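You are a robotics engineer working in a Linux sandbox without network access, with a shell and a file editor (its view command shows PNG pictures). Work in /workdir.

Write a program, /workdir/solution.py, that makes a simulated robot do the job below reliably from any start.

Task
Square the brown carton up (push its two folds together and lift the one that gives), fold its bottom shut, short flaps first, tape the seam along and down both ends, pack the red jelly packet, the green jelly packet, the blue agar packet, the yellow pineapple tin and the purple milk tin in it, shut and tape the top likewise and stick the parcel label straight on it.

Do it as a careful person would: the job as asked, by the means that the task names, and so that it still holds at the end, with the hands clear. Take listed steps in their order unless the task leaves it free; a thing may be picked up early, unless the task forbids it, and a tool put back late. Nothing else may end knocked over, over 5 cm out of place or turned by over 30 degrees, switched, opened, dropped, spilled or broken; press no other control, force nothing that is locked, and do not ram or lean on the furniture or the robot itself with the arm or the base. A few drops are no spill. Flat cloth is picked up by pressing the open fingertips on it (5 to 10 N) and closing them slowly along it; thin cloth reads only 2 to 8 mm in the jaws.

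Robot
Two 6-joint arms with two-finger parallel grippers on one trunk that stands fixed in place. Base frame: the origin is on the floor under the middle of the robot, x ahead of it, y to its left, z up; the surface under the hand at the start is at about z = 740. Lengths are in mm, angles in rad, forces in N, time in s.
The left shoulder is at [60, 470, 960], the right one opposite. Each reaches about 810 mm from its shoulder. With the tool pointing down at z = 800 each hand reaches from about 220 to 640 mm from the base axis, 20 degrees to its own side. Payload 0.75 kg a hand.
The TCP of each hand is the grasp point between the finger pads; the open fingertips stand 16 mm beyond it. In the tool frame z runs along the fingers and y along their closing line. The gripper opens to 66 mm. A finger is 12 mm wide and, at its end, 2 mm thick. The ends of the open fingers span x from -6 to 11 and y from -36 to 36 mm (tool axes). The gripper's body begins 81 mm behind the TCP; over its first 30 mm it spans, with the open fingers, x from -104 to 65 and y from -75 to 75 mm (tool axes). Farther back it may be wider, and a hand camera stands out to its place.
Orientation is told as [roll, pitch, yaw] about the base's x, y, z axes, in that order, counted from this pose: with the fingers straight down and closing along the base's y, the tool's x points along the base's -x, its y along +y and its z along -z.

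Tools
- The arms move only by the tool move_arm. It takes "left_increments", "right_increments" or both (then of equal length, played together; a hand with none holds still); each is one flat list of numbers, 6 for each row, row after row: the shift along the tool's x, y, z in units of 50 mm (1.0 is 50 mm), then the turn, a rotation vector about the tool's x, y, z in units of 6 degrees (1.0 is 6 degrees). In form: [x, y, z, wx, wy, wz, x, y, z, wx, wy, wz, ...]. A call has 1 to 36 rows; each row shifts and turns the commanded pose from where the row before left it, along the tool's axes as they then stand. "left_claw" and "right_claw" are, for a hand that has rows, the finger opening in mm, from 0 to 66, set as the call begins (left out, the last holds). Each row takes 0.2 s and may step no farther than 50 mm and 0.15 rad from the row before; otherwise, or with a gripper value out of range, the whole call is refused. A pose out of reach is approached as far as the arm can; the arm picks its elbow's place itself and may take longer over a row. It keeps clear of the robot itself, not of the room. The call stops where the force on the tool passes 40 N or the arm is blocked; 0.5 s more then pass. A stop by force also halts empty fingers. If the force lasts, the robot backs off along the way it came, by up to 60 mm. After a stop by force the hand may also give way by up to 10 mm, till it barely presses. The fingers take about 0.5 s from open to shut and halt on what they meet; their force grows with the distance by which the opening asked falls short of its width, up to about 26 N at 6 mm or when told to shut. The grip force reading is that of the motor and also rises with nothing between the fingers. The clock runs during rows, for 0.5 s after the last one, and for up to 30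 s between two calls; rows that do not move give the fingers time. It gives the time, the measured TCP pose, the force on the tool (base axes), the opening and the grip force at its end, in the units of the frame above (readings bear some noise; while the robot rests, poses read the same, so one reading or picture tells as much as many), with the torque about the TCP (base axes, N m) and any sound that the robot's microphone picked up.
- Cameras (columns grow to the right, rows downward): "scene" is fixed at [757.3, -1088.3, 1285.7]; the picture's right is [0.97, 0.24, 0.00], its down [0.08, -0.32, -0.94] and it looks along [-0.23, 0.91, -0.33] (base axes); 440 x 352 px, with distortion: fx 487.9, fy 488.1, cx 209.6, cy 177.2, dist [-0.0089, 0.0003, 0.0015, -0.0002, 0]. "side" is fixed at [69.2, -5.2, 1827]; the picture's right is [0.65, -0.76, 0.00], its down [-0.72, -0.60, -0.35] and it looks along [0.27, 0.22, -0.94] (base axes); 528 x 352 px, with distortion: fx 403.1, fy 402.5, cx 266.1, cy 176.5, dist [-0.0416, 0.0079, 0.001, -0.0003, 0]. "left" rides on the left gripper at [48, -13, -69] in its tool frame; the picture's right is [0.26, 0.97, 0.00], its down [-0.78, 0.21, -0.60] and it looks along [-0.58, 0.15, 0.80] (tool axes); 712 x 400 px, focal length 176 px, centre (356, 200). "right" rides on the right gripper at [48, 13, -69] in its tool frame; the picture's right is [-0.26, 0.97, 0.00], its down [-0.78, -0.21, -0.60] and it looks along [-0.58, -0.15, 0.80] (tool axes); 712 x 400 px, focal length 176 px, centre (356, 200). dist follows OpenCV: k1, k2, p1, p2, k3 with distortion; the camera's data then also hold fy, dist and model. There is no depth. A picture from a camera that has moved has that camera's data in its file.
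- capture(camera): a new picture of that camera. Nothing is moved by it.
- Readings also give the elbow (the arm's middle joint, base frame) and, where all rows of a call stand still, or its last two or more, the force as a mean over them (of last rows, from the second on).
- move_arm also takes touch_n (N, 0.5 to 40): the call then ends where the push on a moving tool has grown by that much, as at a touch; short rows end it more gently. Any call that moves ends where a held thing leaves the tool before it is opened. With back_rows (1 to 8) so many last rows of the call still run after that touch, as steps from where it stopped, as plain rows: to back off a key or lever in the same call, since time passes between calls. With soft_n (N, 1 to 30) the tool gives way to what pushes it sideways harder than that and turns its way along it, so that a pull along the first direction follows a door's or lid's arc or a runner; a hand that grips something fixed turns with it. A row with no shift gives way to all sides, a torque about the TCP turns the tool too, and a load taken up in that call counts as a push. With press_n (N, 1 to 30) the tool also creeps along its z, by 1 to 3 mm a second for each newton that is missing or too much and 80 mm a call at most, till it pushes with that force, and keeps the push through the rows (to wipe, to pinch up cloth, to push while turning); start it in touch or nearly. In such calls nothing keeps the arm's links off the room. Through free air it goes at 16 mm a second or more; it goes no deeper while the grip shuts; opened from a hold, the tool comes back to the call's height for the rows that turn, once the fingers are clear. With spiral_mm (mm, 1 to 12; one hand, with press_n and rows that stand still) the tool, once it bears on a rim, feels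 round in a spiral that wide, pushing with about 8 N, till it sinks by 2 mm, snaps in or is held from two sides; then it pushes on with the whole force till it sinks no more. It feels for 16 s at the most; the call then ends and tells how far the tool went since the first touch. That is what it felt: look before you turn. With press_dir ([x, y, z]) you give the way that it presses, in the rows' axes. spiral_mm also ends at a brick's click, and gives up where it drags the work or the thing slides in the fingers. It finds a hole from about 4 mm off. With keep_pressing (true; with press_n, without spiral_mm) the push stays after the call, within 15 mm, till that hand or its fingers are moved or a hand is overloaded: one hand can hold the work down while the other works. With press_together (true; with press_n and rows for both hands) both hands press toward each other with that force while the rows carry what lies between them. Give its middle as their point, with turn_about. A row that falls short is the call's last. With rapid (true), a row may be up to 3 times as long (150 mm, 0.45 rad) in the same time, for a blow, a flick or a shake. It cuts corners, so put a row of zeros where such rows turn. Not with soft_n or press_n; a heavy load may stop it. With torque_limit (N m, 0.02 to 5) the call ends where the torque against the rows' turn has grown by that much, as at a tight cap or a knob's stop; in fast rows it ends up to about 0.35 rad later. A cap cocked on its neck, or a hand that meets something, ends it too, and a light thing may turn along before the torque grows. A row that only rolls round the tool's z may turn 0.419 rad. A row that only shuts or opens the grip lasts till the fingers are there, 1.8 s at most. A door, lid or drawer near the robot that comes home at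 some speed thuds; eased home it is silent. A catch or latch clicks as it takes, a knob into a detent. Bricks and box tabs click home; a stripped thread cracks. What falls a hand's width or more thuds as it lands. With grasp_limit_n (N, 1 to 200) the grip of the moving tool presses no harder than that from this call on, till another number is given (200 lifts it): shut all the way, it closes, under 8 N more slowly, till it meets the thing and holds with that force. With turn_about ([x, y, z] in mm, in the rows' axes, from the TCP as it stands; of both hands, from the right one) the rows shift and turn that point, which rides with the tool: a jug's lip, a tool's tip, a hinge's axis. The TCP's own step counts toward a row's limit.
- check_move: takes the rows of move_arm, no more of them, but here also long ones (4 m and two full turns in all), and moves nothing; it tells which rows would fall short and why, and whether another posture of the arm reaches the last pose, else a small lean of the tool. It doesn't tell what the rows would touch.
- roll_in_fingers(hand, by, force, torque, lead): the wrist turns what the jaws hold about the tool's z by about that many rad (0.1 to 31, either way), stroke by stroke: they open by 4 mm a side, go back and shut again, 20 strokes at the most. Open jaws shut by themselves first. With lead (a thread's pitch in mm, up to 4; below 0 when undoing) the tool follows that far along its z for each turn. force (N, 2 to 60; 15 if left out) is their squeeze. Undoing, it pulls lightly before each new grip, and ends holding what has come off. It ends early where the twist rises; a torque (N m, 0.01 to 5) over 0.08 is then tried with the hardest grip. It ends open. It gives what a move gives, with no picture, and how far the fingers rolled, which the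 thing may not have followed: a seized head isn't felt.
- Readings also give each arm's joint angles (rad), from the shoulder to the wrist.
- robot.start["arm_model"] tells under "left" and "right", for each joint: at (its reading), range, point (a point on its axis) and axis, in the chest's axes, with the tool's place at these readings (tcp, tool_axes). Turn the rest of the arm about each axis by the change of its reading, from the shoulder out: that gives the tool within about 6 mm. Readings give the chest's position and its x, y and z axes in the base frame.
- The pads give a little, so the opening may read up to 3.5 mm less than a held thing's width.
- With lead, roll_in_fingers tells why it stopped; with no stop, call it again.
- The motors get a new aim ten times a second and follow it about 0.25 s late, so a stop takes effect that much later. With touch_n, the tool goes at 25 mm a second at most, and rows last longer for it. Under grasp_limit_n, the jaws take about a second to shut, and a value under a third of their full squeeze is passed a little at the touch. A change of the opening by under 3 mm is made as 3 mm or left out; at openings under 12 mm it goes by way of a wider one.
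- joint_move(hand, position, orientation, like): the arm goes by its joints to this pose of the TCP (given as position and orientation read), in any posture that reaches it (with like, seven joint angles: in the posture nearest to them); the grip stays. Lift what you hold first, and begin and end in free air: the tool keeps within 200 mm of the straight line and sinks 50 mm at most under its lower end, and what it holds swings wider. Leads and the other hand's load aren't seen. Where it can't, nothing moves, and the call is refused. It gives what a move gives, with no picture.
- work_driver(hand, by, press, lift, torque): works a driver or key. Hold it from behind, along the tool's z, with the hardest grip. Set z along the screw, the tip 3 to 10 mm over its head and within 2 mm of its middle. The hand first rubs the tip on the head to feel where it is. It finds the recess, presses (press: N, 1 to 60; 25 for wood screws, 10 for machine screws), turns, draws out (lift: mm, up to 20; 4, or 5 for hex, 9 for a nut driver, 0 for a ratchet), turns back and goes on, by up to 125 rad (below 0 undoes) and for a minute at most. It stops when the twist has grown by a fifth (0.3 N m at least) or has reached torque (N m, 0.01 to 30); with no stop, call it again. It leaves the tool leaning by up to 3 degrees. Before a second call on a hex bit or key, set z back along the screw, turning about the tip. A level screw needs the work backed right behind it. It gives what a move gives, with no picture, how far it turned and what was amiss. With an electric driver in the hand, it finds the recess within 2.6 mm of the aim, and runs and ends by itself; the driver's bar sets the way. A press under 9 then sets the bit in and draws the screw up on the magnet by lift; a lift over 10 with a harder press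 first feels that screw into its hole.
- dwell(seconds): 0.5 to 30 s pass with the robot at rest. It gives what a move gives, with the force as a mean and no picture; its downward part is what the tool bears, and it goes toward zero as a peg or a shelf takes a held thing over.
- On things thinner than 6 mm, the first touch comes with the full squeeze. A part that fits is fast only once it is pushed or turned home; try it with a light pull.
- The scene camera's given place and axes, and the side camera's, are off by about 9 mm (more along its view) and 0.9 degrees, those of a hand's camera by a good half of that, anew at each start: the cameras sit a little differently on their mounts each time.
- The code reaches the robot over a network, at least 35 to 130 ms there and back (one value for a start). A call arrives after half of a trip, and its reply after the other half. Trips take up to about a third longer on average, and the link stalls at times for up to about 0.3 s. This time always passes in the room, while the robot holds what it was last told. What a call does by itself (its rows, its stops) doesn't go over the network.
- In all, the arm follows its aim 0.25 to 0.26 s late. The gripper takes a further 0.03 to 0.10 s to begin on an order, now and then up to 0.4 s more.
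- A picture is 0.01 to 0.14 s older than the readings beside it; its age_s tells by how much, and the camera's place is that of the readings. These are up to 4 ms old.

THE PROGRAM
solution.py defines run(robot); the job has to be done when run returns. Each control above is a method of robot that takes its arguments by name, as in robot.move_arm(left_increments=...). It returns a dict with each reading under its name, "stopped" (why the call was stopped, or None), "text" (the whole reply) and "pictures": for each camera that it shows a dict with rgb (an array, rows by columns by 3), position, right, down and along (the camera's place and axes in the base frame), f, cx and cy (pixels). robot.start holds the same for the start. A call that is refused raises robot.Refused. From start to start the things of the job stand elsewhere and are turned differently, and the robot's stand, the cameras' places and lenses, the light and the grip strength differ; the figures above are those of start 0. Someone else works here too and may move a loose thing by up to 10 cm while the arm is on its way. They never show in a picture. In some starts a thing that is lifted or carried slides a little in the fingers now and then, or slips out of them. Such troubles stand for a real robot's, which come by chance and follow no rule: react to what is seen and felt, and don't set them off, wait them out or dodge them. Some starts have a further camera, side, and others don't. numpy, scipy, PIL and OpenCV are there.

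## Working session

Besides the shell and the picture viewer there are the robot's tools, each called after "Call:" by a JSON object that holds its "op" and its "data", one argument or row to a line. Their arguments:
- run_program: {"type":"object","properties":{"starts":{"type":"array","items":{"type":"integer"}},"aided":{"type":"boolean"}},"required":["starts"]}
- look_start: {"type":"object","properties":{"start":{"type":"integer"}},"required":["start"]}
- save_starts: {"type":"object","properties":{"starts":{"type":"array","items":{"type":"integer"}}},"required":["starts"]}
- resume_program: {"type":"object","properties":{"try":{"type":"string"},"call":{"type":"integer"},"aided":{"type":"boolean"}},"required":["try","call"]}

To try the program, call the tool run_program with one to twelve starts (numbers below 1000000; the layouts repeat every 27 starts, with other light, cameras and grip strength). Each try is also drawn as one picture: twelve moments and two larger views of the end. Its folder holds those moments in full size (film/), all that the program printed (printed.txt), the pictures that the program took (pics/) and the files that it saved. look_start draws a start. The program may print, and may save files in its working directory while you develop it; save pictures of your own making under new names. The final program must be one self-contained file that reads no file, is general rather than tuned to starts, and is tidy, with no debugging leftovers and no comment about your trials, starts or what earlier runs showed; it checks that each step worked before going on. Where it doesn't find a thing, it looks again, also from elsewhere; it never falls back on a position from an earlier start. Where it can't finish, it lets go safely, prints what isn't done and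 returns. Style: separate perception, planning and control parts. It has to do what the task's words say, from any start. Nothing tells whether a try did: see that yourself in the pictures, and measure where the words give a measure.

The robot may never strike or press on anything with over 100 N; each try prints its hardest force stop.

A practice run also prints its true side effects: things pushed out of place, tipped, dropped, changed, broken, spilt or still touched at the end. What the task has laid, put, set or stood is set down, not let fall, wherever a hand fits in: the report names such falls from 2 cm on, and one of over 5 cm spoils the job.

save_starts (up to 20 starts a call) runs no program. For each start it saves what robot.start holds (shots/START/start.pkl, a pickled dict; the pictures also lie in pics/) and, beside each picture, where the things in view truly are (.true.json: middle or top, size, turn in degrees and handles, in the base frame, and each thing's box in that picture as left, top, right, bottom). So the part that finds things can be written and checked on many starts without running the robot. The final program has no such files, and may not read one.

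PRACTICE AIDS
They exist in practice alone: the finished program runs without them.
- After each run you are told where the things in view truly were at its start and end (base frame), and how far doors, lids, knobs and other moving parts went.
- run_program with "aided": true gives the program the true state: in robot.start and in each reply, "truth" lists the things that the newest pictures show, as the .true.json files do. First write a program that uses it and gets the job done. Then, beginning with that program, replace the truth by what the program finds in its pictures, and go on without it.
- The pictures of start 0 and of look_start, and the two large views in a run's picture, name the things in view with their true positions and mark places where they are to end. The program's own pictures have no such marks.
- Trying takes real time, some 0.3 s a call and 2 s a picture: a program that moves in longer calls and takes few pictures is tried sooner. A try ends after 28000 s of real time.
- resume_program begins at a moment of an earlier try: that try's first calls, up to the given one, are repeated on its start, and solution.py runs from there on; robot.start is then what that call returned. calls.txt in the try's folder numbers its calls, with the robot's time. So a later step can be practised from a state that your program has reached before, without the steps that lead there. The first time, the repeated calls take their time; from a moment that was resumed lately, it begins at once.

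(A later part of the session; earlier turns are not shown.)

```bash
cd /workdir; cat prog/2_plan.py
```

```text
# ======================================================================================
# Planning
# ======================================================================================

# ---- From tool poses to rows of joint angles -------------------------------------------

@dataclass(frozen=True)
class Way:
    """A tool pose to go to, with the push to be exerted there (base axes)."""
    p: np.ndarray
    R: np.ndarray
    push: np.ndarray = field(default_factory=ZERO.copy)
    wrist_up: bool = False
    by_joints: bool = False


@dataclass(frozen=True)
class Row:
    q: np.ndarray
    push: np.ndarray

    def toward(self, other, share):
        return Row(self.q + (other.q - self.q) * share, self.push + (other.push - self.push) * share)


def solve(hand, p, R, wrist_up):
    q = inverse(hand, p, R, wrist_up)
    if q is None:
        raise Unreachable(f'the {hand} hand cannot reach {np.round(p).tolist()}')
    return q


def leg(hand, start, way):
    """The row for each share of the leg from start to way: straight, or by the joints."""
    end = Row(solve(hand, way.p, way.R, way.wrist_up), way.push)
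    if way.by_joints or way.wrist_up != (start.q[4] < 0):
        return lambda share: start.toward(end, share)
    first = forward(hand, start.q)
    spin = rotvec(first.R.T @ way.R)

    def row(share):
        p, R = first.p + (way.p - first.p) * share, first.R @ turn(spin * share)
        return replace(start.toward(end, share), q=solve(hand, p, R, way.wrist_up))
    return row


def pieces(hand, a, b, step, spin):
    """Into how many rows the stretch between two rows has to be cut."""
    pa, pb = forward(hand, a.q), forward(hand, b.q)
    return max(np.linalg.norm(pb.p - pa.p) / step, np.abs(b.q - a.q).max() / 0.2,
               np.linalg.norm(rotvec(pa.R.T @ pb.R)) / (spin * DEG), 1e-3)


def plan_rows(starts, ways, step, spin):
    """Cut the hands' ways into rows; the n-th ways of both hands are reached together."""
    ways = {hand: w if isinstance(w, list) else [w] for hand, w in ways.items()}
    rows = [starts]
    for n in range(max(map(len, ways.values()))):
        legs = {hand: leg(hand, rows[-1][hand], w[min(n, len(w) - 1)]) for hand, w in ways.items()}
        count = int(np.ceil(max(pieces(hand, rows[-1][hand], legs[hand](1), step, spin)
                                for hand in ways)))
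        for k in range(1, count + 1):
            last, new = rows[-1], {hand: legs[hand](k / count) for hand in ways}
            if any(np.abs(new[hand].q - last[hand].q).max() > 2.5 for hand in ways):
                raise Unreachable('a wrist would have to turn past its stop')
            cuts = int(np.ceil(max(pieces(hand, last[hand], new[hand], step, spin)
                                   for hand in ways) / 1.15))
            rows += [{hand: last[hand].toward(new[hand], c / cuts) for hand in ways}
                     for c in range(1, cuts + 1)]
    return rows[1:]


# ---- Ways that many steps share --------------------------------------------------------

def reaching(point, R, contact=(0, 0, TIP), push=ZERO, **options):
    """The way that brings a point of the tool (the fingertips, unless told) to a point."""
    return Way(point - R @ vec(*contact), R, push, **options)


def raised(way, by):
    return replace(way, p=way.p + Z * by, push=ZERO)


def drawn_back(way, by):
    return replace(way, p=way.p - way.R[:, 2] * by, push=ZERO)


def both(steps):
    """A list of {hand: way} as {hand: list of ways}."""
    return {hand: [step[hand] for step in steps] for hand in steps[0]}


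def within_reach(hand, way):
    q = inverse(hand, way.p, way.R, way.wrist_up)
    return q is not None and q[2] > 0.75


def highest(hand, way, height):
    """The way raised to a height over the table, or as near to that as the arm reaches."""
    for rise in np.arange(TABLE + height - way.p[2], 0, -10):
        if within_reach(hand, raised(way, rise)):
            return raised(way, rise)
    return raised(way, 0)


def over_the_top(hand, start, end, height):
    """Up, across by the joints and down again."""
    return [highest(hand, start, height), replace(highest(hand, end, height), by_joints=True), end]


def at_joints(hand, q):
    """A way by the joints; q is given for the right arm and mirrored for the left."""
    posture = forward(hand, q * MIRROR if hand == 'left' else q)
    return Way(posture.p, posture.R, by_joints=True)


SURVEY = [vec(*q) for q in (
    (0.30, 0.05, 1.75, 0.00, 1.10, 0.10), (0.55, 0.11, 1.87, 0.18, 0.55, -0.43),
    (0.72, -0.09, 2.05, 0.79, 0.33, 0.36), (0.93, 0.12, 1.62, -0.14, 1.31, 1.07),
    (0.01, 0.64, 1.18, 1.06, 1.71, 1.90), (-0.14, 0.52, 1.46, 0.87, 1.63, -0.25),
    (-0.18, 0.58, 1.51, 0.98, 1.69, -1.77), (0.11, 0.52, 1.38, 0.47, 1.76, -2.81),
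    (-0.01, -0.09, 2.47, 1.90, 0.55, -2.54), (0.76, 0.35, 1.36, -0.10, 1.14, -2.52),
    (0.35, 0.20, 1.55, 0.00, 1.20, -0.20))]

REST = vec(0.25, -0.15, 1.75, 0.0, 1.25, 0.0)
GLANCES = ((0, 0, 0), (70, 0, 50), (-70, 0, 50), (0, 80, 50), (0, -80, 50), (0, 0, 110))


def glance(point, R, ahead, number):
    """Looking at a point that lies ahead (tool axes); later glances come from other places."""
    return reaching(point, R, vec(*ahead) + GLANCES[number % len(GLANCES)])


# ---- The tape gun on the table ---------------------------------------------------------

GUN_WEIGHT, GUN_MIDDLE = 4.0, vec(56, 10, 37)
PAD, PAD_HEIGHT = vec(0, 0, 9), 24.0
END_GRIP, TAPE_GRIP = 90.0, 60.0
GUN_TILT, TAPE_LIFT = 53.0, 45.0


def gun_park(goods):
    """A place for the gun beyond whatever stands on the right."""
    return Spot(485, min(-430, min(spot.y for spot in goods) - 135), 0)


def gun_held(spot, flipped, grip, rise=0.0, pitch=0.0, nearer=0.0, pad=PAD_HEIGHT):
    """The fingers on the handle, so far from the gun's middle, which is raised about its roller.

    pitch leans the fingers toward the roller; nearer draws the gun along toward the robot.
    """
    s, lever = -1 if flipped else 1, GUN_END + grip
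    u = s * (GUN_END - lever * cos(rise) + pad * sin(rise)) - nearer
    return reaching(spot.at(u, 0, lever * sin(rise) + pad * cos(rise)), aim(spot.yaw, s * pitch), PAD)


def gun_raising(spot, flipped):
    """The gun swings in the fingers till it nearly stands on its roller."""
    nearer = -30 if flipped else spot.x - 400
    return [gun_held(spot, flipped, END_GRIP, 65 * k, 15 * k, nearer * k) for k in (0.2, 0.4, 0.6, 0.8, 1)]


def gun_laying(spot, flipped):
    """The reverse of raising: the roller touches down first and is drawn to its place."""
    nearer = 25 if flipped else max(-25, spot.x - 415)
    return [gun_held(spot, flipped, END_GRIP, rise, 35 * rise / 65, nearer * share, 2 * GUN_AXIS - PAD_HEIGHT)
            for rise, share in ((65, 1), (55, 0.95), (42, 0.9), (28, 0.85), (14, 0.7), (5, 0), (-0.7, 0))]


def gun_taking(spot):
    """The flipped gun swings to its working angle, and from there on turns with the hand."""
    return [gun_held(spot, True, TAPE_GRIP, rise, min(0, 90 - GUN_TILT - rise), -rise / 4)
            for rise in (0, 12, 25, 37, 45, 65)]


def gun_upright(spot):
    return reaching(spot.at(-90, 0, 270), aim(spot.yaw, GUN_TILT), PAD)


# ---- Squaring the carton and standing it up --------------------------------------------

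CORNER, FINGER_WIDTH = vec(-6, 0, TIP), 12.0
POKES = ((17, 46), (24, 40), (12, 50))
WORK = Spot(405, 0, -48)


def free_stretch(goods):
    """The y of the nearest goods on the right and on the left of the carton."""
    ys = [spot.y for spot in goods]
    return max([-500] + [y for y in ys if y < -100]), min([400] + [y for y in ys if y > 0])


def squaring_place(goods):
    """Where both arms reach the flat carton's folds and both hands clear the goods."""
    right, left = free_stretch(goods)
    return Spot(430, np.clip((right + 410 + left - 266) / 2, -70, 120), -90)


def tube_place(goods, label):
    return Spot(465, np.clip(min(free_stretch(goods)[1] - 280, label.y - 350), -95, 0), -90)


def pressing_flat(spot, height, push=ZERO):
    """The fingertips on top of the flat carton."""
    return {hand: reaching(spot.at(u, -35, height), aim(spot.yaw + 90 - s * 90, 24), push=push)
            for (hand, s), u in zip(SIDES, (-50, 190))}


def dragging(start, end):
    steps = []
    for share in (0.02, 0.25, 0.5, 0.75, 1):
        now, ahead = (pressing_flat(start.toward(end, k), 10) for k in (share, share + 0.01))
        steps.append({hand: replace(way, push=1.5 * unit(ahead[hand].p - way.p) - 4 * Z) for hand, way in now.items()})
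    return both(steps)


def squeezing(a, b, tilts, squeeze, apart=0.0):
    """A corner of the left fingertips at a and one of the right at b, pushing toward each other."""
    line = unit(b - a)
    return {hand: reaching(point - s * apart * line, aim(heading(s * line), tilt), CORNER, s * squeeze * line)
            for (hand, s), point, tilt in zip(SIDES, (a, b), tilts)}


def flat_folds(spot, poke, squeeze, lifted=0.0, apart=0.0):
    """The flat carton between the hands; it gives most easily when poked between its layers."""
    left, right = (FINGER_WIDTH * sin(tilt) for tilt in poke)
    a = spot.at(-LENGTH / 2, 0, left + 55 * lifted)
    b = spot.at(LENGTH / 2 + WIDTH - 6 * lifted ** 2, 0, right + 118 * lifted)
    return squeezing(a, b, (poke[0] + 18 * lifted, poke[1] - 12 * lifted), squeeze, apart)


def open_folds(spot, shear, tipped, squeeze, apart=0.0):
    """The opened carton between the hands, tipped up about its lower right crease."""
    crease, rise = spot.at(LENGTH / 2, 0, BOARD + 4), shear - tipped
    a = crease + LENGTH * (Z * sin(tipped) - spot.U * cos(tipped))
    b = crease + WIDTH * (Z * sin(rise) + spot.U * cos(rise))
    return squeezing(a, b, (max(35, rise - 38), 32), squeeze, apart)


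def overbending(start, end, most):
    """Card springs back, so it is bent well past square and then let out again."""
    states = ((70, 20, 5), (90, 30, 5), (115, 44, 5), (most, most - 86, 5),
              (most - 15, most - 101, 4), (110, 24, 3), (98, 12, 2), (90, 3, 1))
    return both([open_folds(start.toward(end, min(1, n / 2)), *state) for n, state in enumerate(states)])


def pinch(spot, middle, tumble=90.0, tilt=20.0):
    """Both hands on the short flaps; at tumble 0 these point at the robot, at 90 up."""
    lever = about(spot.U, -tumble) @ spot.V * -102
    R = aim(spot.yaw + 90, tilt)
    return {hand: Way(spot.at(-s * (LENGTH + BOARD) / 2, 0, middle) + lever, R) for hand, s in SIDES}


def tumbling(start, end):
    return both([pinch(start.toward(end, a / 90), STANDING * sin(a) + HALF_WIDTH * cos(a) + 14 - a / 15, a, 65 - a)
                 for a in range(0, 91, 10)])


def carrying(start, end, middle, tilt):
    return both([pinch(start.toward(end, share), middle + 10, tilt=tilt + 8 * share)
                 for share in (0, 0.25, 0.5, 0.75, 1)])


def box_glance(spot, top, number=0):
    """Both cameras on the box, each from its own side."""
    return {hand: glance(spot.at(height=top - 40), aim(-s * 72, 32), (-20, 0, 200), number) for hand, s in SIDES}


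# ---- Flaps -----------------------------------------------------------------------------

@dataclass(frozen=True)
class Box:
    """The opened carton: the left hand has the short flap at -u and the long flap at +v."""
    spot: Spot
    middle: float

    @property
    def top(self):
        return self.middle + LONG_HINGE + BOARD / 2

    def tips(self, u, v, over, azimuth, tilt, down=0.0):
        """The fingertips so far over the shut box's top."""
        return reaching(self.spot.at(u, v, self.top + over), aim(azimuth, tilt), push=-down * Z)

    def on_flap(self, hand, long, angle, radius, R, force=0.0, face=1):
        """The fingertips on a flap's outer (1) or inner (-1) face."""
        s = dict(SIDES)[hand]
        out, side, hinge = (s * self.spot.V, WIDTH, LONG_HINGE) if long else (-s * self.spot.U, LENGTH, SHORT_HINGE)
        normal = face * (out * cos(angle) + Z * sin(angle))
        point = (self.spot.at(height=self.middle + hinge - 1) + out * (side + BOARD) / 2
                 + radius * (Z * cos(angle) - out * sin(angle)) + 6.5 * normal)
        return reaching(point, R, push=-force * normal)

    def straddling(self, states):
        """Both hands, closing along the box; a state is u, v, height over the top and tilt."""
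        return both([{hand: self.tips(-s * u, v, over, self.spot.yaw + 90, tilt) for hand, s in SIDES}
                     for u, v, over, tilt in states])


OVER_SHORT_FLAP = ((156, 10, 87, 25),)
SHORT_FLAP_IN = ((156, 22, 42, 18), (135, 22, 37, 18), (108, 22, 27, 18), (100, 22, 7, 18), (101, 22, -30, 18),
                 (103, 22, -30, 18))
OFF_SHORT_FLAP = ((99, 22, 22, 18), (120, 10, 92, 25))


def folding_long(box, hand, start):
    """Closed fingers push a long flap from outside until it lies flat."""
    R = aim(-dict(SIDES)[hand] * 90, 45)
    return [box.on_flap(hand, True, angle, 56, R, np.interp(angle, (-60, 0, 12, 88), (0, 1.5, 3, 6)))
            for angle in range(start, 91, 15)]


def outside_long(box, hand, v, over):
    """Over a long flap's edge and down on its outer side."""
    s = dict(SIDES)[hand]
    return [box.tips(-s * 20, s * v, 100, -s * 90, 45), box.tips(0, s * v, over, -s * 90, 45)]


def off_long(box, hand):
    s = dict(SIDES)[hand]
    return [box.tips(0, s * 30, 42, -s * 90, 45), box.tips(-s * 30, s * 60, 95, -s * 90, 45)]


def splaying(box, long):
    """From inside, the flaps are bent outward to make room for the hands."""
    def axes(hand):
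        return aim(-60 if hand == 'left' else 70, 35) if long else aim(box.spot.yaw + 90, 22)
    steps = [{hand: box.on_flap(hand, long, angle, 55, axes(hand), 2 * (angle <= 0), -1) for hand in HANDS}
             for angle in (20, 0, -20, -40, -60, -80)]
    return both([{hand: raised(way, 45) for hand, way in steps[0].items()}] + steps
                + [{hand: raised(way, 85) for hand, way in steps[-2].items()}])


def on_short(box, hand, angle, radius):
    force = np.interp(angle, (-60, 0, 90), (0, 1.5, 2))
    return box.on_flap(hand, False, angle, radius, aim(-dict(SIDES)[hand] * 90, 50), force)


def folding_short(box):
    """The splayed short flaps of the full box are pushed in with closed fingers."""
    outside = [{hand: box.tips(-s * 192, 0, over, -s * 90, 50) for hand, s in SIDES} for over in (115, 14)]
    return both(outside + [{hand: on_short(box, hand, angle, min(62, 63 - angle / 6)) for hand in HANDS}
                           for angle in (-65, -45, -30, -15, 0, 20, 40, 60, 80, 100, 114)])


def bridging(box):
    """The right hand's open fingers come down on both short flaps."""
    return [box.tips(u, -35, over, box.spot.yaw + 90, 22) for u, over in ((27, 66), (19, 31), (13, 11), (2, -2), (0, -13))]


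# ---- Taping ----------------------------------------------------------------------------

# The roller's way: u, v, height over the top, the gun's lean, push along u, push down.
UP_FIRST_END = ((-121, 0, -6, 0, 11, 0), (-122, 0, -4, 5, 2, 0), (-122, 0, 21, 8, 1, 0), (-97, 0, 21, 8, 0, 0))
ONTO_SEAM = ((-97, 0, 12, 8, 0, 14),)
SEAM_START = ((-70, 0, 12, 8, 2.5, 13),)
ALONG_SEAM = ((0, 0, 12, 15, 2.5, 13), (96, 0, 12, 45, 2.5, 9))
DOWN_SECOND_END = ((100, 0, 13, 58, 3, 0), (138, 0, 13, 62, 3, 0), (138, 0, -11, 66, 1, 2), (121, 0, -13, 68, -8, 1),
                   (121, 0, -58, 68, -8, 2))
CUTTING = ((121, 0, -56, 34, -5, 0),)
OFF_SECOND_END = ((160, 0, -56, 40, 0, 0), (190, -100, 41, 20, 0, 0))
AT_FIRST_END = ((-123, 0, -57, 0, 0, 0), (-121, 0, -57, -3, 11, 0))


def to_first_end(box):
    return ((-150, -140, 160 - box.top, 0, 0, 0), (-150, -60, max(-57, 75 - box.top), 0, 0, 0), (-140, 0, -57, 0, 0, 0))


def rolling(box, hold, states):
    spot = box.spot
    return [reaching(spot.at(u, v, box.top + over), about(spot.V, lean) @ aim(spot.yaw + 90, hold.tilt), hold.roller,
                     along * spot.U - down * Z) for u, v, over, lean, along, down in states]


def landing(box):
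    """The left hand's open fingers press both long flaps down, then lean out of the gun's way."""
    yaw = box.spot.yaw
    return [box.tips(30, 0, over, yaw + swivel, tilt, down) for over, swivel, tilt, down in (
        (85, -18, 28, 0), (46, -18, 28, 2), (8, -18, 28, 8), (7, -42, 35, 6), (7, -60, 50, 6), (5, -65, 55, 17))]


def making_way(box):
    yaw = box.spot.yaw
    return [box.tips(30, 0, 9, yaw - 65, 55), box.tips(30, 15, 51, yaw - 65, 55), box.tips(-10, 110, 91, yaw - 52, 55)]


def steadying(box):
    return [box.tips(-35, 0, over, box.spot.yaw - 27, 45, down) for over, down in ((61, 0), (16, 0), (5, 4), (3, 20))]


SHOWING_GUN = reaching(vec(400, -235, TABLE + 270), aim(75, GUN_TILT), PAD)


def gun_glance(number):
    return {'left': glance(SHOWING_GUN.p - 60 * Z, aim(-80, 55), (-30, 0, 250), number)}


# ---- Turning the box over --------------------------------------------------------------

def by_corners(spot, middle, roll, pitch, apart=1.0, squeeze=0.0, spin=180.0):
    """Open fingers astride two opposite corners; the box is rolled about the line between them."""
    diagonal = HALF_LENGTH * spot.U - HALF_WIDTH * spot.V
    rolled = about(unit(diagonal), roll)
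    ways = {}
    for hand, s in SIDES:
        inward = s * unit(spot.U - spot.V)
        R = rolled @ aim(heading(inward), 90 - pitch, -s * spin)
        point = spot.at(height=middle) + rolled @ (-s * diagonal + (33 - apart) * inward - 22 * Z)
        ways[hand] = reaching(point, R, push=s * squeeze * unit(diagonal))
    return ways


def turning_over(start, end):
    aloft = Spot(415, 5, -52)
    return both([by_corners(start, STANDING + 25, 0, 33, squeeze=12)]
                + [by_corners(aloft, 195, roll, 30 - roll / 3, squeeze=12) for roll in range(0, 181, 15)]
                + [by_corners(end, middle, 180, -35, squeeze=12) for middle in (140, 65)])


def turned_over(spot):
    return spot.shifted(yaw=-2 * np.arctan2(HALF_WIDTH, HALF_LENGTH) / DEG)


# ---- Packing ---------------------------------------------------------------------------

FLOOR = 2 * BOARD


@dataclass(frozen=True)
class Cell:
    """A good's place in the box, and how the hand tilts along it and leans off its wall."""
    u: float
    v: float
    tilt: float
    lean: float


CELLS = dict(zip(GOODS, (Cell(60, 29, 28, 15), Cell(60, -29, 28, -15), Cell(-64, -26, 8, -8),
                         Cell(-68, 28, 8, 15), Cell(-6, 15, 0, 15))))


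def nearer_hand(spot):
    return 'left' if spot.y > 0 else 'right'


def picking(good, spot, others):
    """The fingers across a packet; across a tin they come where they have most room."""
    def way(azimuth):
        return Way(spot.at(height=good.height - 1), aim(azimuth, CELLS[good].tilt))

    def room(azimuth):
        fingers = [spot.at() + k * way(azimuth).R[:, 1] for k in (-48, 48)]
        return min([45] + [np.linalg.norm(finger - other.at()) - 30 for finger in fingers for other in others])
    if not good.lid:
        return way(spot.yaw)
    usual = -80 if nearer_hand(spot) == 'left' else -20
    return way(max((usual + k for k in (0, 20, -20, 40, -40, 60)), key=room))


def packing(box, good):
    cell, spot = CELLS[good], box.spot
    upright = aim(spot.yaw, cell.tilt)
    middle = upright.T @ vec(0, 0, 1 - good.height / 2)
    height = FLOOR + good.height / 2 + good.width / 2 * sin(abs(cell.lean)) + 3
    return reaching(spot.at(cell.u, cell.v, height), about(spot.U, cell.lean) @ upright, middle)


# ---- The label -------------------------------------------------------------------------

LABEL_V, LABEL_BITE = -30.0, 12.0


def at_label(spot, u, height, tilt=70):
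    """The left fingers, one above the other, pointing along the label."""
    return reaching(spot.at(u, 0, height), aim(spot.yaw, tilt, 90), wrist_up=True)


def peeling(label):
    end = LABEL_BITE - LABEL_LENGTH / 2
    return [at_label(label, end - back, FEEDER + up) for back, up in ((45, 22), (0, 2), (30, 12), (100, 42), (120, 102))]


def laying_label(box):
    """The drooping far end touches first; the hand then sinks and draws back."""
    line = box.spot.shifted(v=LABEL_V)
    return [at_label(line, u, box.top + over, tilt) for u, over, tilt in (
        (-26, 95, 70), (-26, 58, 70), (-32, 40, 68), (-40, 23, 65), (-44, 6, 62),
        (-44, 13, 62), (-80, 17, 62), (-130, 65, 62))]


def dabbing(box, u):
    return [box.tips(u, LABEL_V + v, over, box.spot.yaw + 90, 20, down)
            for v in (-18, 18) for over, down in ((14, 0), (2, 7), (14, 0))]
```

```bash
cd /workdir; sed -n 1,330p prog/1_see.py
```

```text
# ======================================================================================
# Perception
# ======================================================================================

# ---- Cameras -------------------------------------------------------------------------

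FINGERS_OPEN = ([(0, 116), (130, 130), (305, 136), (322, 160), (190, 400), (0, 400)],
                [(404, 168), (430, 166), (520, 220), (640, 236), (712, 280), (712, 400), (450, 400)])
FINGERS_ANY = ([(0, 116), (130, 130), (330, 136), (712, 190), (712, 400), (0, 400)],)
CALIBRATION_SPREAD = np.r_[[0.6 * DEG] * 3, [2 * DEG] * 3, [4.0] * 3, [0.35 * DEG] * 3]
VIEW_SPREAD = np.r_[[0.4] * 3, [0.08 * DEG] * 3]


class Calibration:
    """Per hand: six joint offsets, the camera's shift and turn on its mount, and its tint."""

    def __init__(self):
        self.values = {hand: np.zeros(12) for hand in HANDS}
        self.tint = {hand: np.zeros(2) for hand in HANDS}
        self.light = dict.fromkeys(HANDS, 180.0)

    def joints(self, hand):
        return self.values[hand][:6]


class View:
    """One picture of a hand camera, with the joint readings that go with it."""

    def __init__(self, hand, q, gap, picture, calibration):
        self.hand, self.q, self.calibration = hand, q, calibration
        self.rgb = np.asarray(picture['rgb'], np.float32)
        self.f, self.centre = picture['f'], vec(picture['cx'], picture['cy']) - 0.5
        read = forward(hand, q)
        axes = np.column_stack([picture['right'], picture['down'], picture['along']])
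        self.mount_p = read.R.T @ (vec(*picture['position']) - read.p)
        self.mount_R = read.R.T @ Rotation.from_matrix(axes).as_matrix()
        self.free = np.ones(self.rgb.shape[:2], np.uint8)
        for outline in FINGERS_OPEN if gap > 63 else FINGERS_ANY:
            cv2.fillPoly(self.free, [np.array(outline, np.int32)], 0)
        if hand == 'right':
            self.free = self.free[:, ::-1].copy()
        smooth = cv2.GaussianBlur(self.rgb, (0, 0), 0.8) + 3
        self.bright = smooth.max(2)
        self.chroma = np.log(smooth[..., :2] / smooth[..., 1:])
        self.maps = {}
        self.place()

    def place(self):
        values = self.calibration.values[self.hand]
        self.tool = forward(self.hand, self.q + values[:6])
        self.p = self.tool.p + self.tool.R @ (self.mount_p + values[6:9])
        self.R = self.tool.R @ turn(values[9:]) @ self.mount_R

    def twist_by_calibration(self):
        return np.hstack([self.tool.jacobian(self.p), np.kron(np.eye(2), self.tool.R)])

    def project(self, points):
        """Pixels of points; what lies behind the camera lands far outside the picture."""
        seen = (points - self.p) @ self.R
        depth = seen[..., 2:]
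        return np.where(depth > 10, self.centre + self.f * seen[..., :2] / np.maximum(depth, 10), -1e4)

    def rays(self, pixels):
        return np.c_[(pixels - self.centre) / self.f, np.ones(len(pixels))] @ self.R.T

    def shows(self, pixels):
        height, width = self.free.shape
        column, row = np.rint(np.clip(pixels, -1, 9999)).astype(int).T
        inside = (column > 0) & (row > 0) & (column < width - 1) & (row < height - 1)
        return (inside & (self.free[row * inside, column * inside] > 0)).T

    def colour(self, kind):
        """For each pixel, from 0 to 1, how much it looks like this kind of surface."""
        if kind not in self.maps:
            a, b = np.moveaxis(self.chroma - self.calibration.tint[self.hand].astype(np.float32), 2, 0)
            value = COLOURS[kind](a, b, self.bright / self.calibration.light[self.hand]).astype(np.float32)
            if kind in PRINTED:
                value = cv2.morphologyEx(value, cv2.MORPH_CLOSE, np.ones((5, 5), np.uint8))
            self.maps[kind] = value
        return self.maps[kind]

    def sample(self, image, pixels):
        return map_coordinates(image, [pixels[..., 1], pixels[..., 0]], order=1, mode='nearest')

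    def colour_at(self, kind, points):
        """The colour's values at points, and which of them are in view."""
        pixels = self.project(points)
        return self.sample(self.colour(kind), pixels), self.shows(pixels)


# ---- Colours: a = log(red / green) and b = log(green / blue), both less the table's ----

def ramp(value, zero, one):
    return np.clip((value - zero) / (one - zero), 0, 1)


def brownness(a, b, light, most):
    along, off = (0.135 * a + 0.2 * b) / 0.0582, np.abs(0.2 * a - 0.135 * b) / 0.241
    return (ramp(along, 0.15, 0.8) * ramp(along, most + 0.5, most) * ramp(light, 0.1, 0.16)
            * ramp(off - 0.05 * along, 0.08, 0.04))


def hue(direction, width, weak, strong):
    """A colour that lies within width degrees of a direction in the plane of a and b."""
    def likeness(a, b, light):
        along, off = a * cos(direction) + b * sin(direction), b * cos(direction) - a * sin(direction)
        return (ramp(along, weak, strong) * ramp(np.abs(off) - along * np.tan(width * DEG), 0.08, 0.02)
                * ramp(light, 0.05, 0.1))
    return likeness


PRINTED = ('red', 'green', 'blue', 'label')
COLOURS = {
    'gun': hue(-6, 14, 0.15, 0.45),
    'red': hue(-14, 14, 0.15, 0.5),
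    'green': hue(142, 22, 0.1, 0.35),
    'blue': hue(240, 16, 0.25, 0.45),
    'yellow': hue(79, 10, 0.2, 0.5),
    'purple': hue(-62, 20, 0.15, 0.35),
    'label': lambda a, b, light: ramp(light, 0.38, 0.6) * ramp(a + b, -0.06, -0.14) * ramp(np.hypot(a, b), 0.4, 0.3),
    'pale': lambda a, b, light: np.log(light + 0.05) - 3 * np.hypot(a + 0.08, b + 0.08),
    'card': lambda a, b, light: brownness(a, b, light, 1.7),
    'taped card': lambda a, b, light: brownness(a, b, light, 6.0),
    'robot': lambda a, b, light: ramp(light, 0.45, 0.35) * ramp(a + b, 0.2, 0.05),
}


def measure_tint(views):
    """The table's colour and brightness as these views of one camera show it."""
    points = np.array([(x, y, TABLE) for x in range(320, 680, 12) for y in range(-500, 500, 12)], float)
    found = []
    for view in views:
        pixels = view.project(points)
        column, row = pixels[view.shows(pixels)].astype(int).T
        found.append(np.c_[view.chroma[row, column], view.bright[row, column]])
    found = np.concatenate(found)
    found = found[found[:, 2] > 0.6 * np.percentile(found[:, 2], 70)]
    warmth = found[:, 0] + found[:, 1]
    table = found[np.abs(warmth - np.percentile(warmth, 35)) < 0.1]
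    return np.median(table[:, :2], axis=0), float(np.median(table[:, 2]))


# ---- Shapes: a model is a list of (prism, axes, place) ---------------------------------

class Prism:
    """A convex outline, counter-clockwise in x and y, drawn out along z.

    One that isn't coloured only hides what lies behind it.
    """

    def __init__(self, outline, low, high, spacing, coloured=True):
        self.coloured = coloured
        outline = np.array(outline, float)
        n = len(outline)
        sides = np.roll(outline, -1, 0) - outline
        outward = np.c_[sides[:, 1], -sides[:, 0], np.zeros(n)] / np.linalg.norm(sides, axis=1)[:, None]
        self.normals = np.vstack([outward, -Z, Z])
        self.offsets = np.r_[(outward[:, :2] * outline).sum(1), -low, high]
        points, directions, faces = [], [], []
        for i in range(n):
            a, b = outline[i], outline[(i + 1) % n]
            for start, end, pair in ((vec(*a, low), vec(*b, low), (i, n)),
                                     (vec(*a, high), vec(*b, high), (i, n + 1)),
                                     (vec(*a, low), vec(*a, high), (i, (i - 1) % n))):
                count = int(round(np.linalg.norm(end - start) / spacing))
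                points += [start + (end - start) * (k + 0.5) / count for k in range(count)]
                directions += [unit(end - start)] * count
                faces += [pair] * count
        self.points, self.directions, self.faces = map(np.array, (points, directions, faces))

    def rim(self, eye):
        """Which edge points lie on the outline as seen from eye."""
        facing = self.normals @ eye > self.offsets
        return (facing[self.faces[:, 0]] != facing[self.faces[:, 1]]) & self.coloured

    def depth(self, eye, rays):
        """How far along each ray it is met; infinite where it isn't."""
        slope = rays @ self.normals.T
        reach = (self.offsets - self.normals @ eye) / np.where(np.abs(slope) < 1e-9, 1e-9, slope)
        enter = np.where(slope < 0, reach, 0).max(1)
        return np.where(enter < np.where(slope >= 0, reach, np.inf).min(1), enter, np.inf)


def block(xs, ys, zs, spacing=6.0, coloured=True):
    corners = [(xs[0], ys[0]), (xs[1], ys[0]), (xs[1], ys[1]), (xs[0], ys[1])]
    return Prism(corners, *zs, spacing, coloured)


def drum(radius, zs, x=0.0, y=0.0, coloured=True):
    corners = [(x + radius * cos(a), y + radius * sin(a)) for a in range(0, 360, 10)]
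    return Prism(corners, *zs, radius * 10 * DEG, coloured)


def standing(shapes, spot, height=0.0):
    return [(shape, about(Z, spot.yaw), spot.at(height=height)) for shape in shapes]


def depth_of(model, eye, rays):
    return np.min([shape.depth((eye - p) @ R, rays @ R) for shape, R, p in model], axis=0)


# The carton: inner length and width, board, flap length, and the hinges' heights over its middle.
LENGTH, WIDTH, BOARD, FLAP = 210.0, 150.0, 3.5, 75.5
LONG_HINGE, SHORT_HINGE = 45.5, 42.0
HALF_LENGTH, HALF_WIDTH = LENGTH / 2 + BOARD, WIDTH / 2 + BOARD
STANDING, SITTING = LONG_HINGE + FLAP, LONG_HINGE + BOARD / 2
WALLS = [block((0, side), (-BOARD, 0), (-hinge, hinge))
         for side, hinge in ((LENGTH, LONG_HINGE), (WIDTH, SHORT_HINGE))]
FLAPS = [block((4, side - 4), (-BOARD / 2, BOARD / 2), (0, FLAP)) for side in (LENGTH, WIDTH)]


def carton(spot, middle, shear=90.0, flaps=(0, 0, 0, 0)):
    """The carton with its middle so high over the table, or lying on a long wall (None).

    flaps are the upper ones' angles, inward from upright: near, right, far and left.
    """
    across = WIDTH * vec(cos(shear), sin(shear), 0)
    corners = [-X * LENGTH / 2, X * LENGTH / 2, X * LENGTH / 2 + across, -X * LENGTH / 2 + across]
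    if middle is None:
        R, p = about(Z, spot.yaw) @ about(X, 90), spot.at(height=BOARD + 1)
    else:
        R = about(Z, spot.yaw)
        p = spot.at(height=middle) - R @ across / 2
    model = []
    for i, (corner, way) in enumerate(zip(corners, (0, shear, 180, 180 + shear))):
        wall, hinge = R @ about(Z, way), (LONG_HINGE, SHORT_HINGE)[i % 2]
        start = p + R @ corner
        model.append((WALLS[i % 2], wall, start))
        model.append((FLAPS[i % 2], wall @ about(X, -flaps[i]), start + wall @ vec(0, -BOARD / 2, hinge)))
        model.append((FLAPS[i % 2], wall @ about(X, -90 if middle == SITTING else 180),
                      start + wall @ vec(0, -BOARD / 2, -hinge)))
    return model


# The tape gun, in its own axes: x along the handle toward the roller, z along the roll's axle.
GUN_END, GUN_AXIS, ROLLER = 153.0, 29.0, vec(141, -33, 0)
HANDLE = Prism([(10.2, -12), (10.2, 12), (7.5, 15), (-7.5, 15), (-10.2, 12), (-10.2, -12), (-7.5, -15),
                (7.5, -15)], -148.5, -19, 4.0)
GUN_PARTS = [drum(36.5, (25.5, 26), 39, 27), drum(53, (-25, 24), 39, 27, coloured=False),
             block((-40, 100), (-16, 46), (-29, -26), coloured=False)]


def gun(R, p):
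    return [(HANDLE, R @ np.column_stack([Y, Z, X]), p)] + [(shape, R, p) for shape in GUN_PARTS]


def lying_gun(spot, flipped):
    """The gun with its roller ahead along the spot's u, or turned end over end."""
    return gun(about(Z, spot.yaw) @ about(Y, 180 * flipped), spot.at(height=GUN_AXIS))


@dataclass(frozen=True)
class Hold:
    """How the gun lies in the fingers: its angle to them, and its middle in the tool's axes."""
    tilt: float
    x: float
    z: float

    @property
    def R(self):
        return about(Y, self.tilt - 90)

    @property
    def roller(self):
        return vec(self.x, 0, self.z) + self.R @ ROLLER

    def model(self, tool):
        return gun(tool.R @ self.R, tool.p + tool.R @ vec(self.x, 0, self.z))


@dataclass(frozen=True)
class Good:
    """A thing to be packed; a tin has the radius of its lid's coloured middle."""
    name: str
    length: float
    width: float
    height: float
    lid: float = 0.0

    @property
    def kind(self):
        return self.name.split()[0]

    def shapes(self):
        x, y, z = self.length / 2, self.width / 2, self.height
        if self.lid:
            return [drum(self.lid, (z - 0.5, z))]
        return [block((-x, x), (-0.42 * y, y), (z - 0.5, z), 3), block((-x, 0.5 - x), (-y, y), (0, z), 3),
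                block((x - 0.5, x), (-y, y), (0, z), 3),
                block((1 - x, x - 1), (1 - y, y - 1), (0, z - 1), coloured=False)]


GOODS = (Good('red jelly packet', 75, 50, 30), Good('green jelly packet', 75, 50, 30),
         Good('blue agar packet', 70, 42, 24), Good('yellow pineapple tin', 52, 52, 36, lid=22.7),
         Good('purple milk tin', 48, 48, 34, lid=21.5))
LABEL_LENGTH, LABEL_WIDTH, FEEDER = 114.0, 76.0, 75.0
LABEL = [block((-LABEL_LENGTH / 2, LABEL_LENGTH / 2), (-LABEL_WIDTH / 2, LABEL_WIDTH / 2), (-0.2, 0), 4)]


# ---- Fitting a model's outline to pictures ---------------------------------------------

@dataclass
class Outline:
    """Points on a model's outline in one view."""
    part: np.ndarray
    local: np.ndarray
    pixels: np.ndarray
    outward: np.ndarray

    def points(self, model):
        R, p = (np.array([piece[i] for piece in model]) for i in (1, 2))
        return np.einsum('nij,nj->ni', R[self.part], self.local) + p[self.part]


def outline_of(view, model):
    """The outline of a model's coloured parts, as far as it is in view."""
    coloured, others = ([piece for piece in model if piece[0].coloured == flag] for flag in (True, False))
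    rims = [shape.rim((view.p - p) @ R) for shape, R, p in model]
    part = np.concatenate([np.full(rim.sum(), i) for i, rim in enumerate(rims)])
    local = np.concatenate([shape.points[rim] for (shape, _, _), rim in zip(model, rims)])
    along = np.concatenate([shape.directions[rim] @ R.T for (shape, R, _), rim in zip(model, rims)])
    points = Outline(part, local, None, None).points(model)
    pixels = view.project(points)
    tangent = view.project(points + along) - pixels
    size = np.linalg.norm(tangent, axis=1)
    keep = np.flatnonzero(view.shows(pixels) & (size > 0.1) & (size < 30))
    normal = tangent[keep, ::-1] * (1, -1) / size[keep, None]
    ahead, behind = (depth_of(coloured, view.p, view.rays(pixels[keep] + k * normal)) < np.inf
                     for k in (0.7, -0.7))
```

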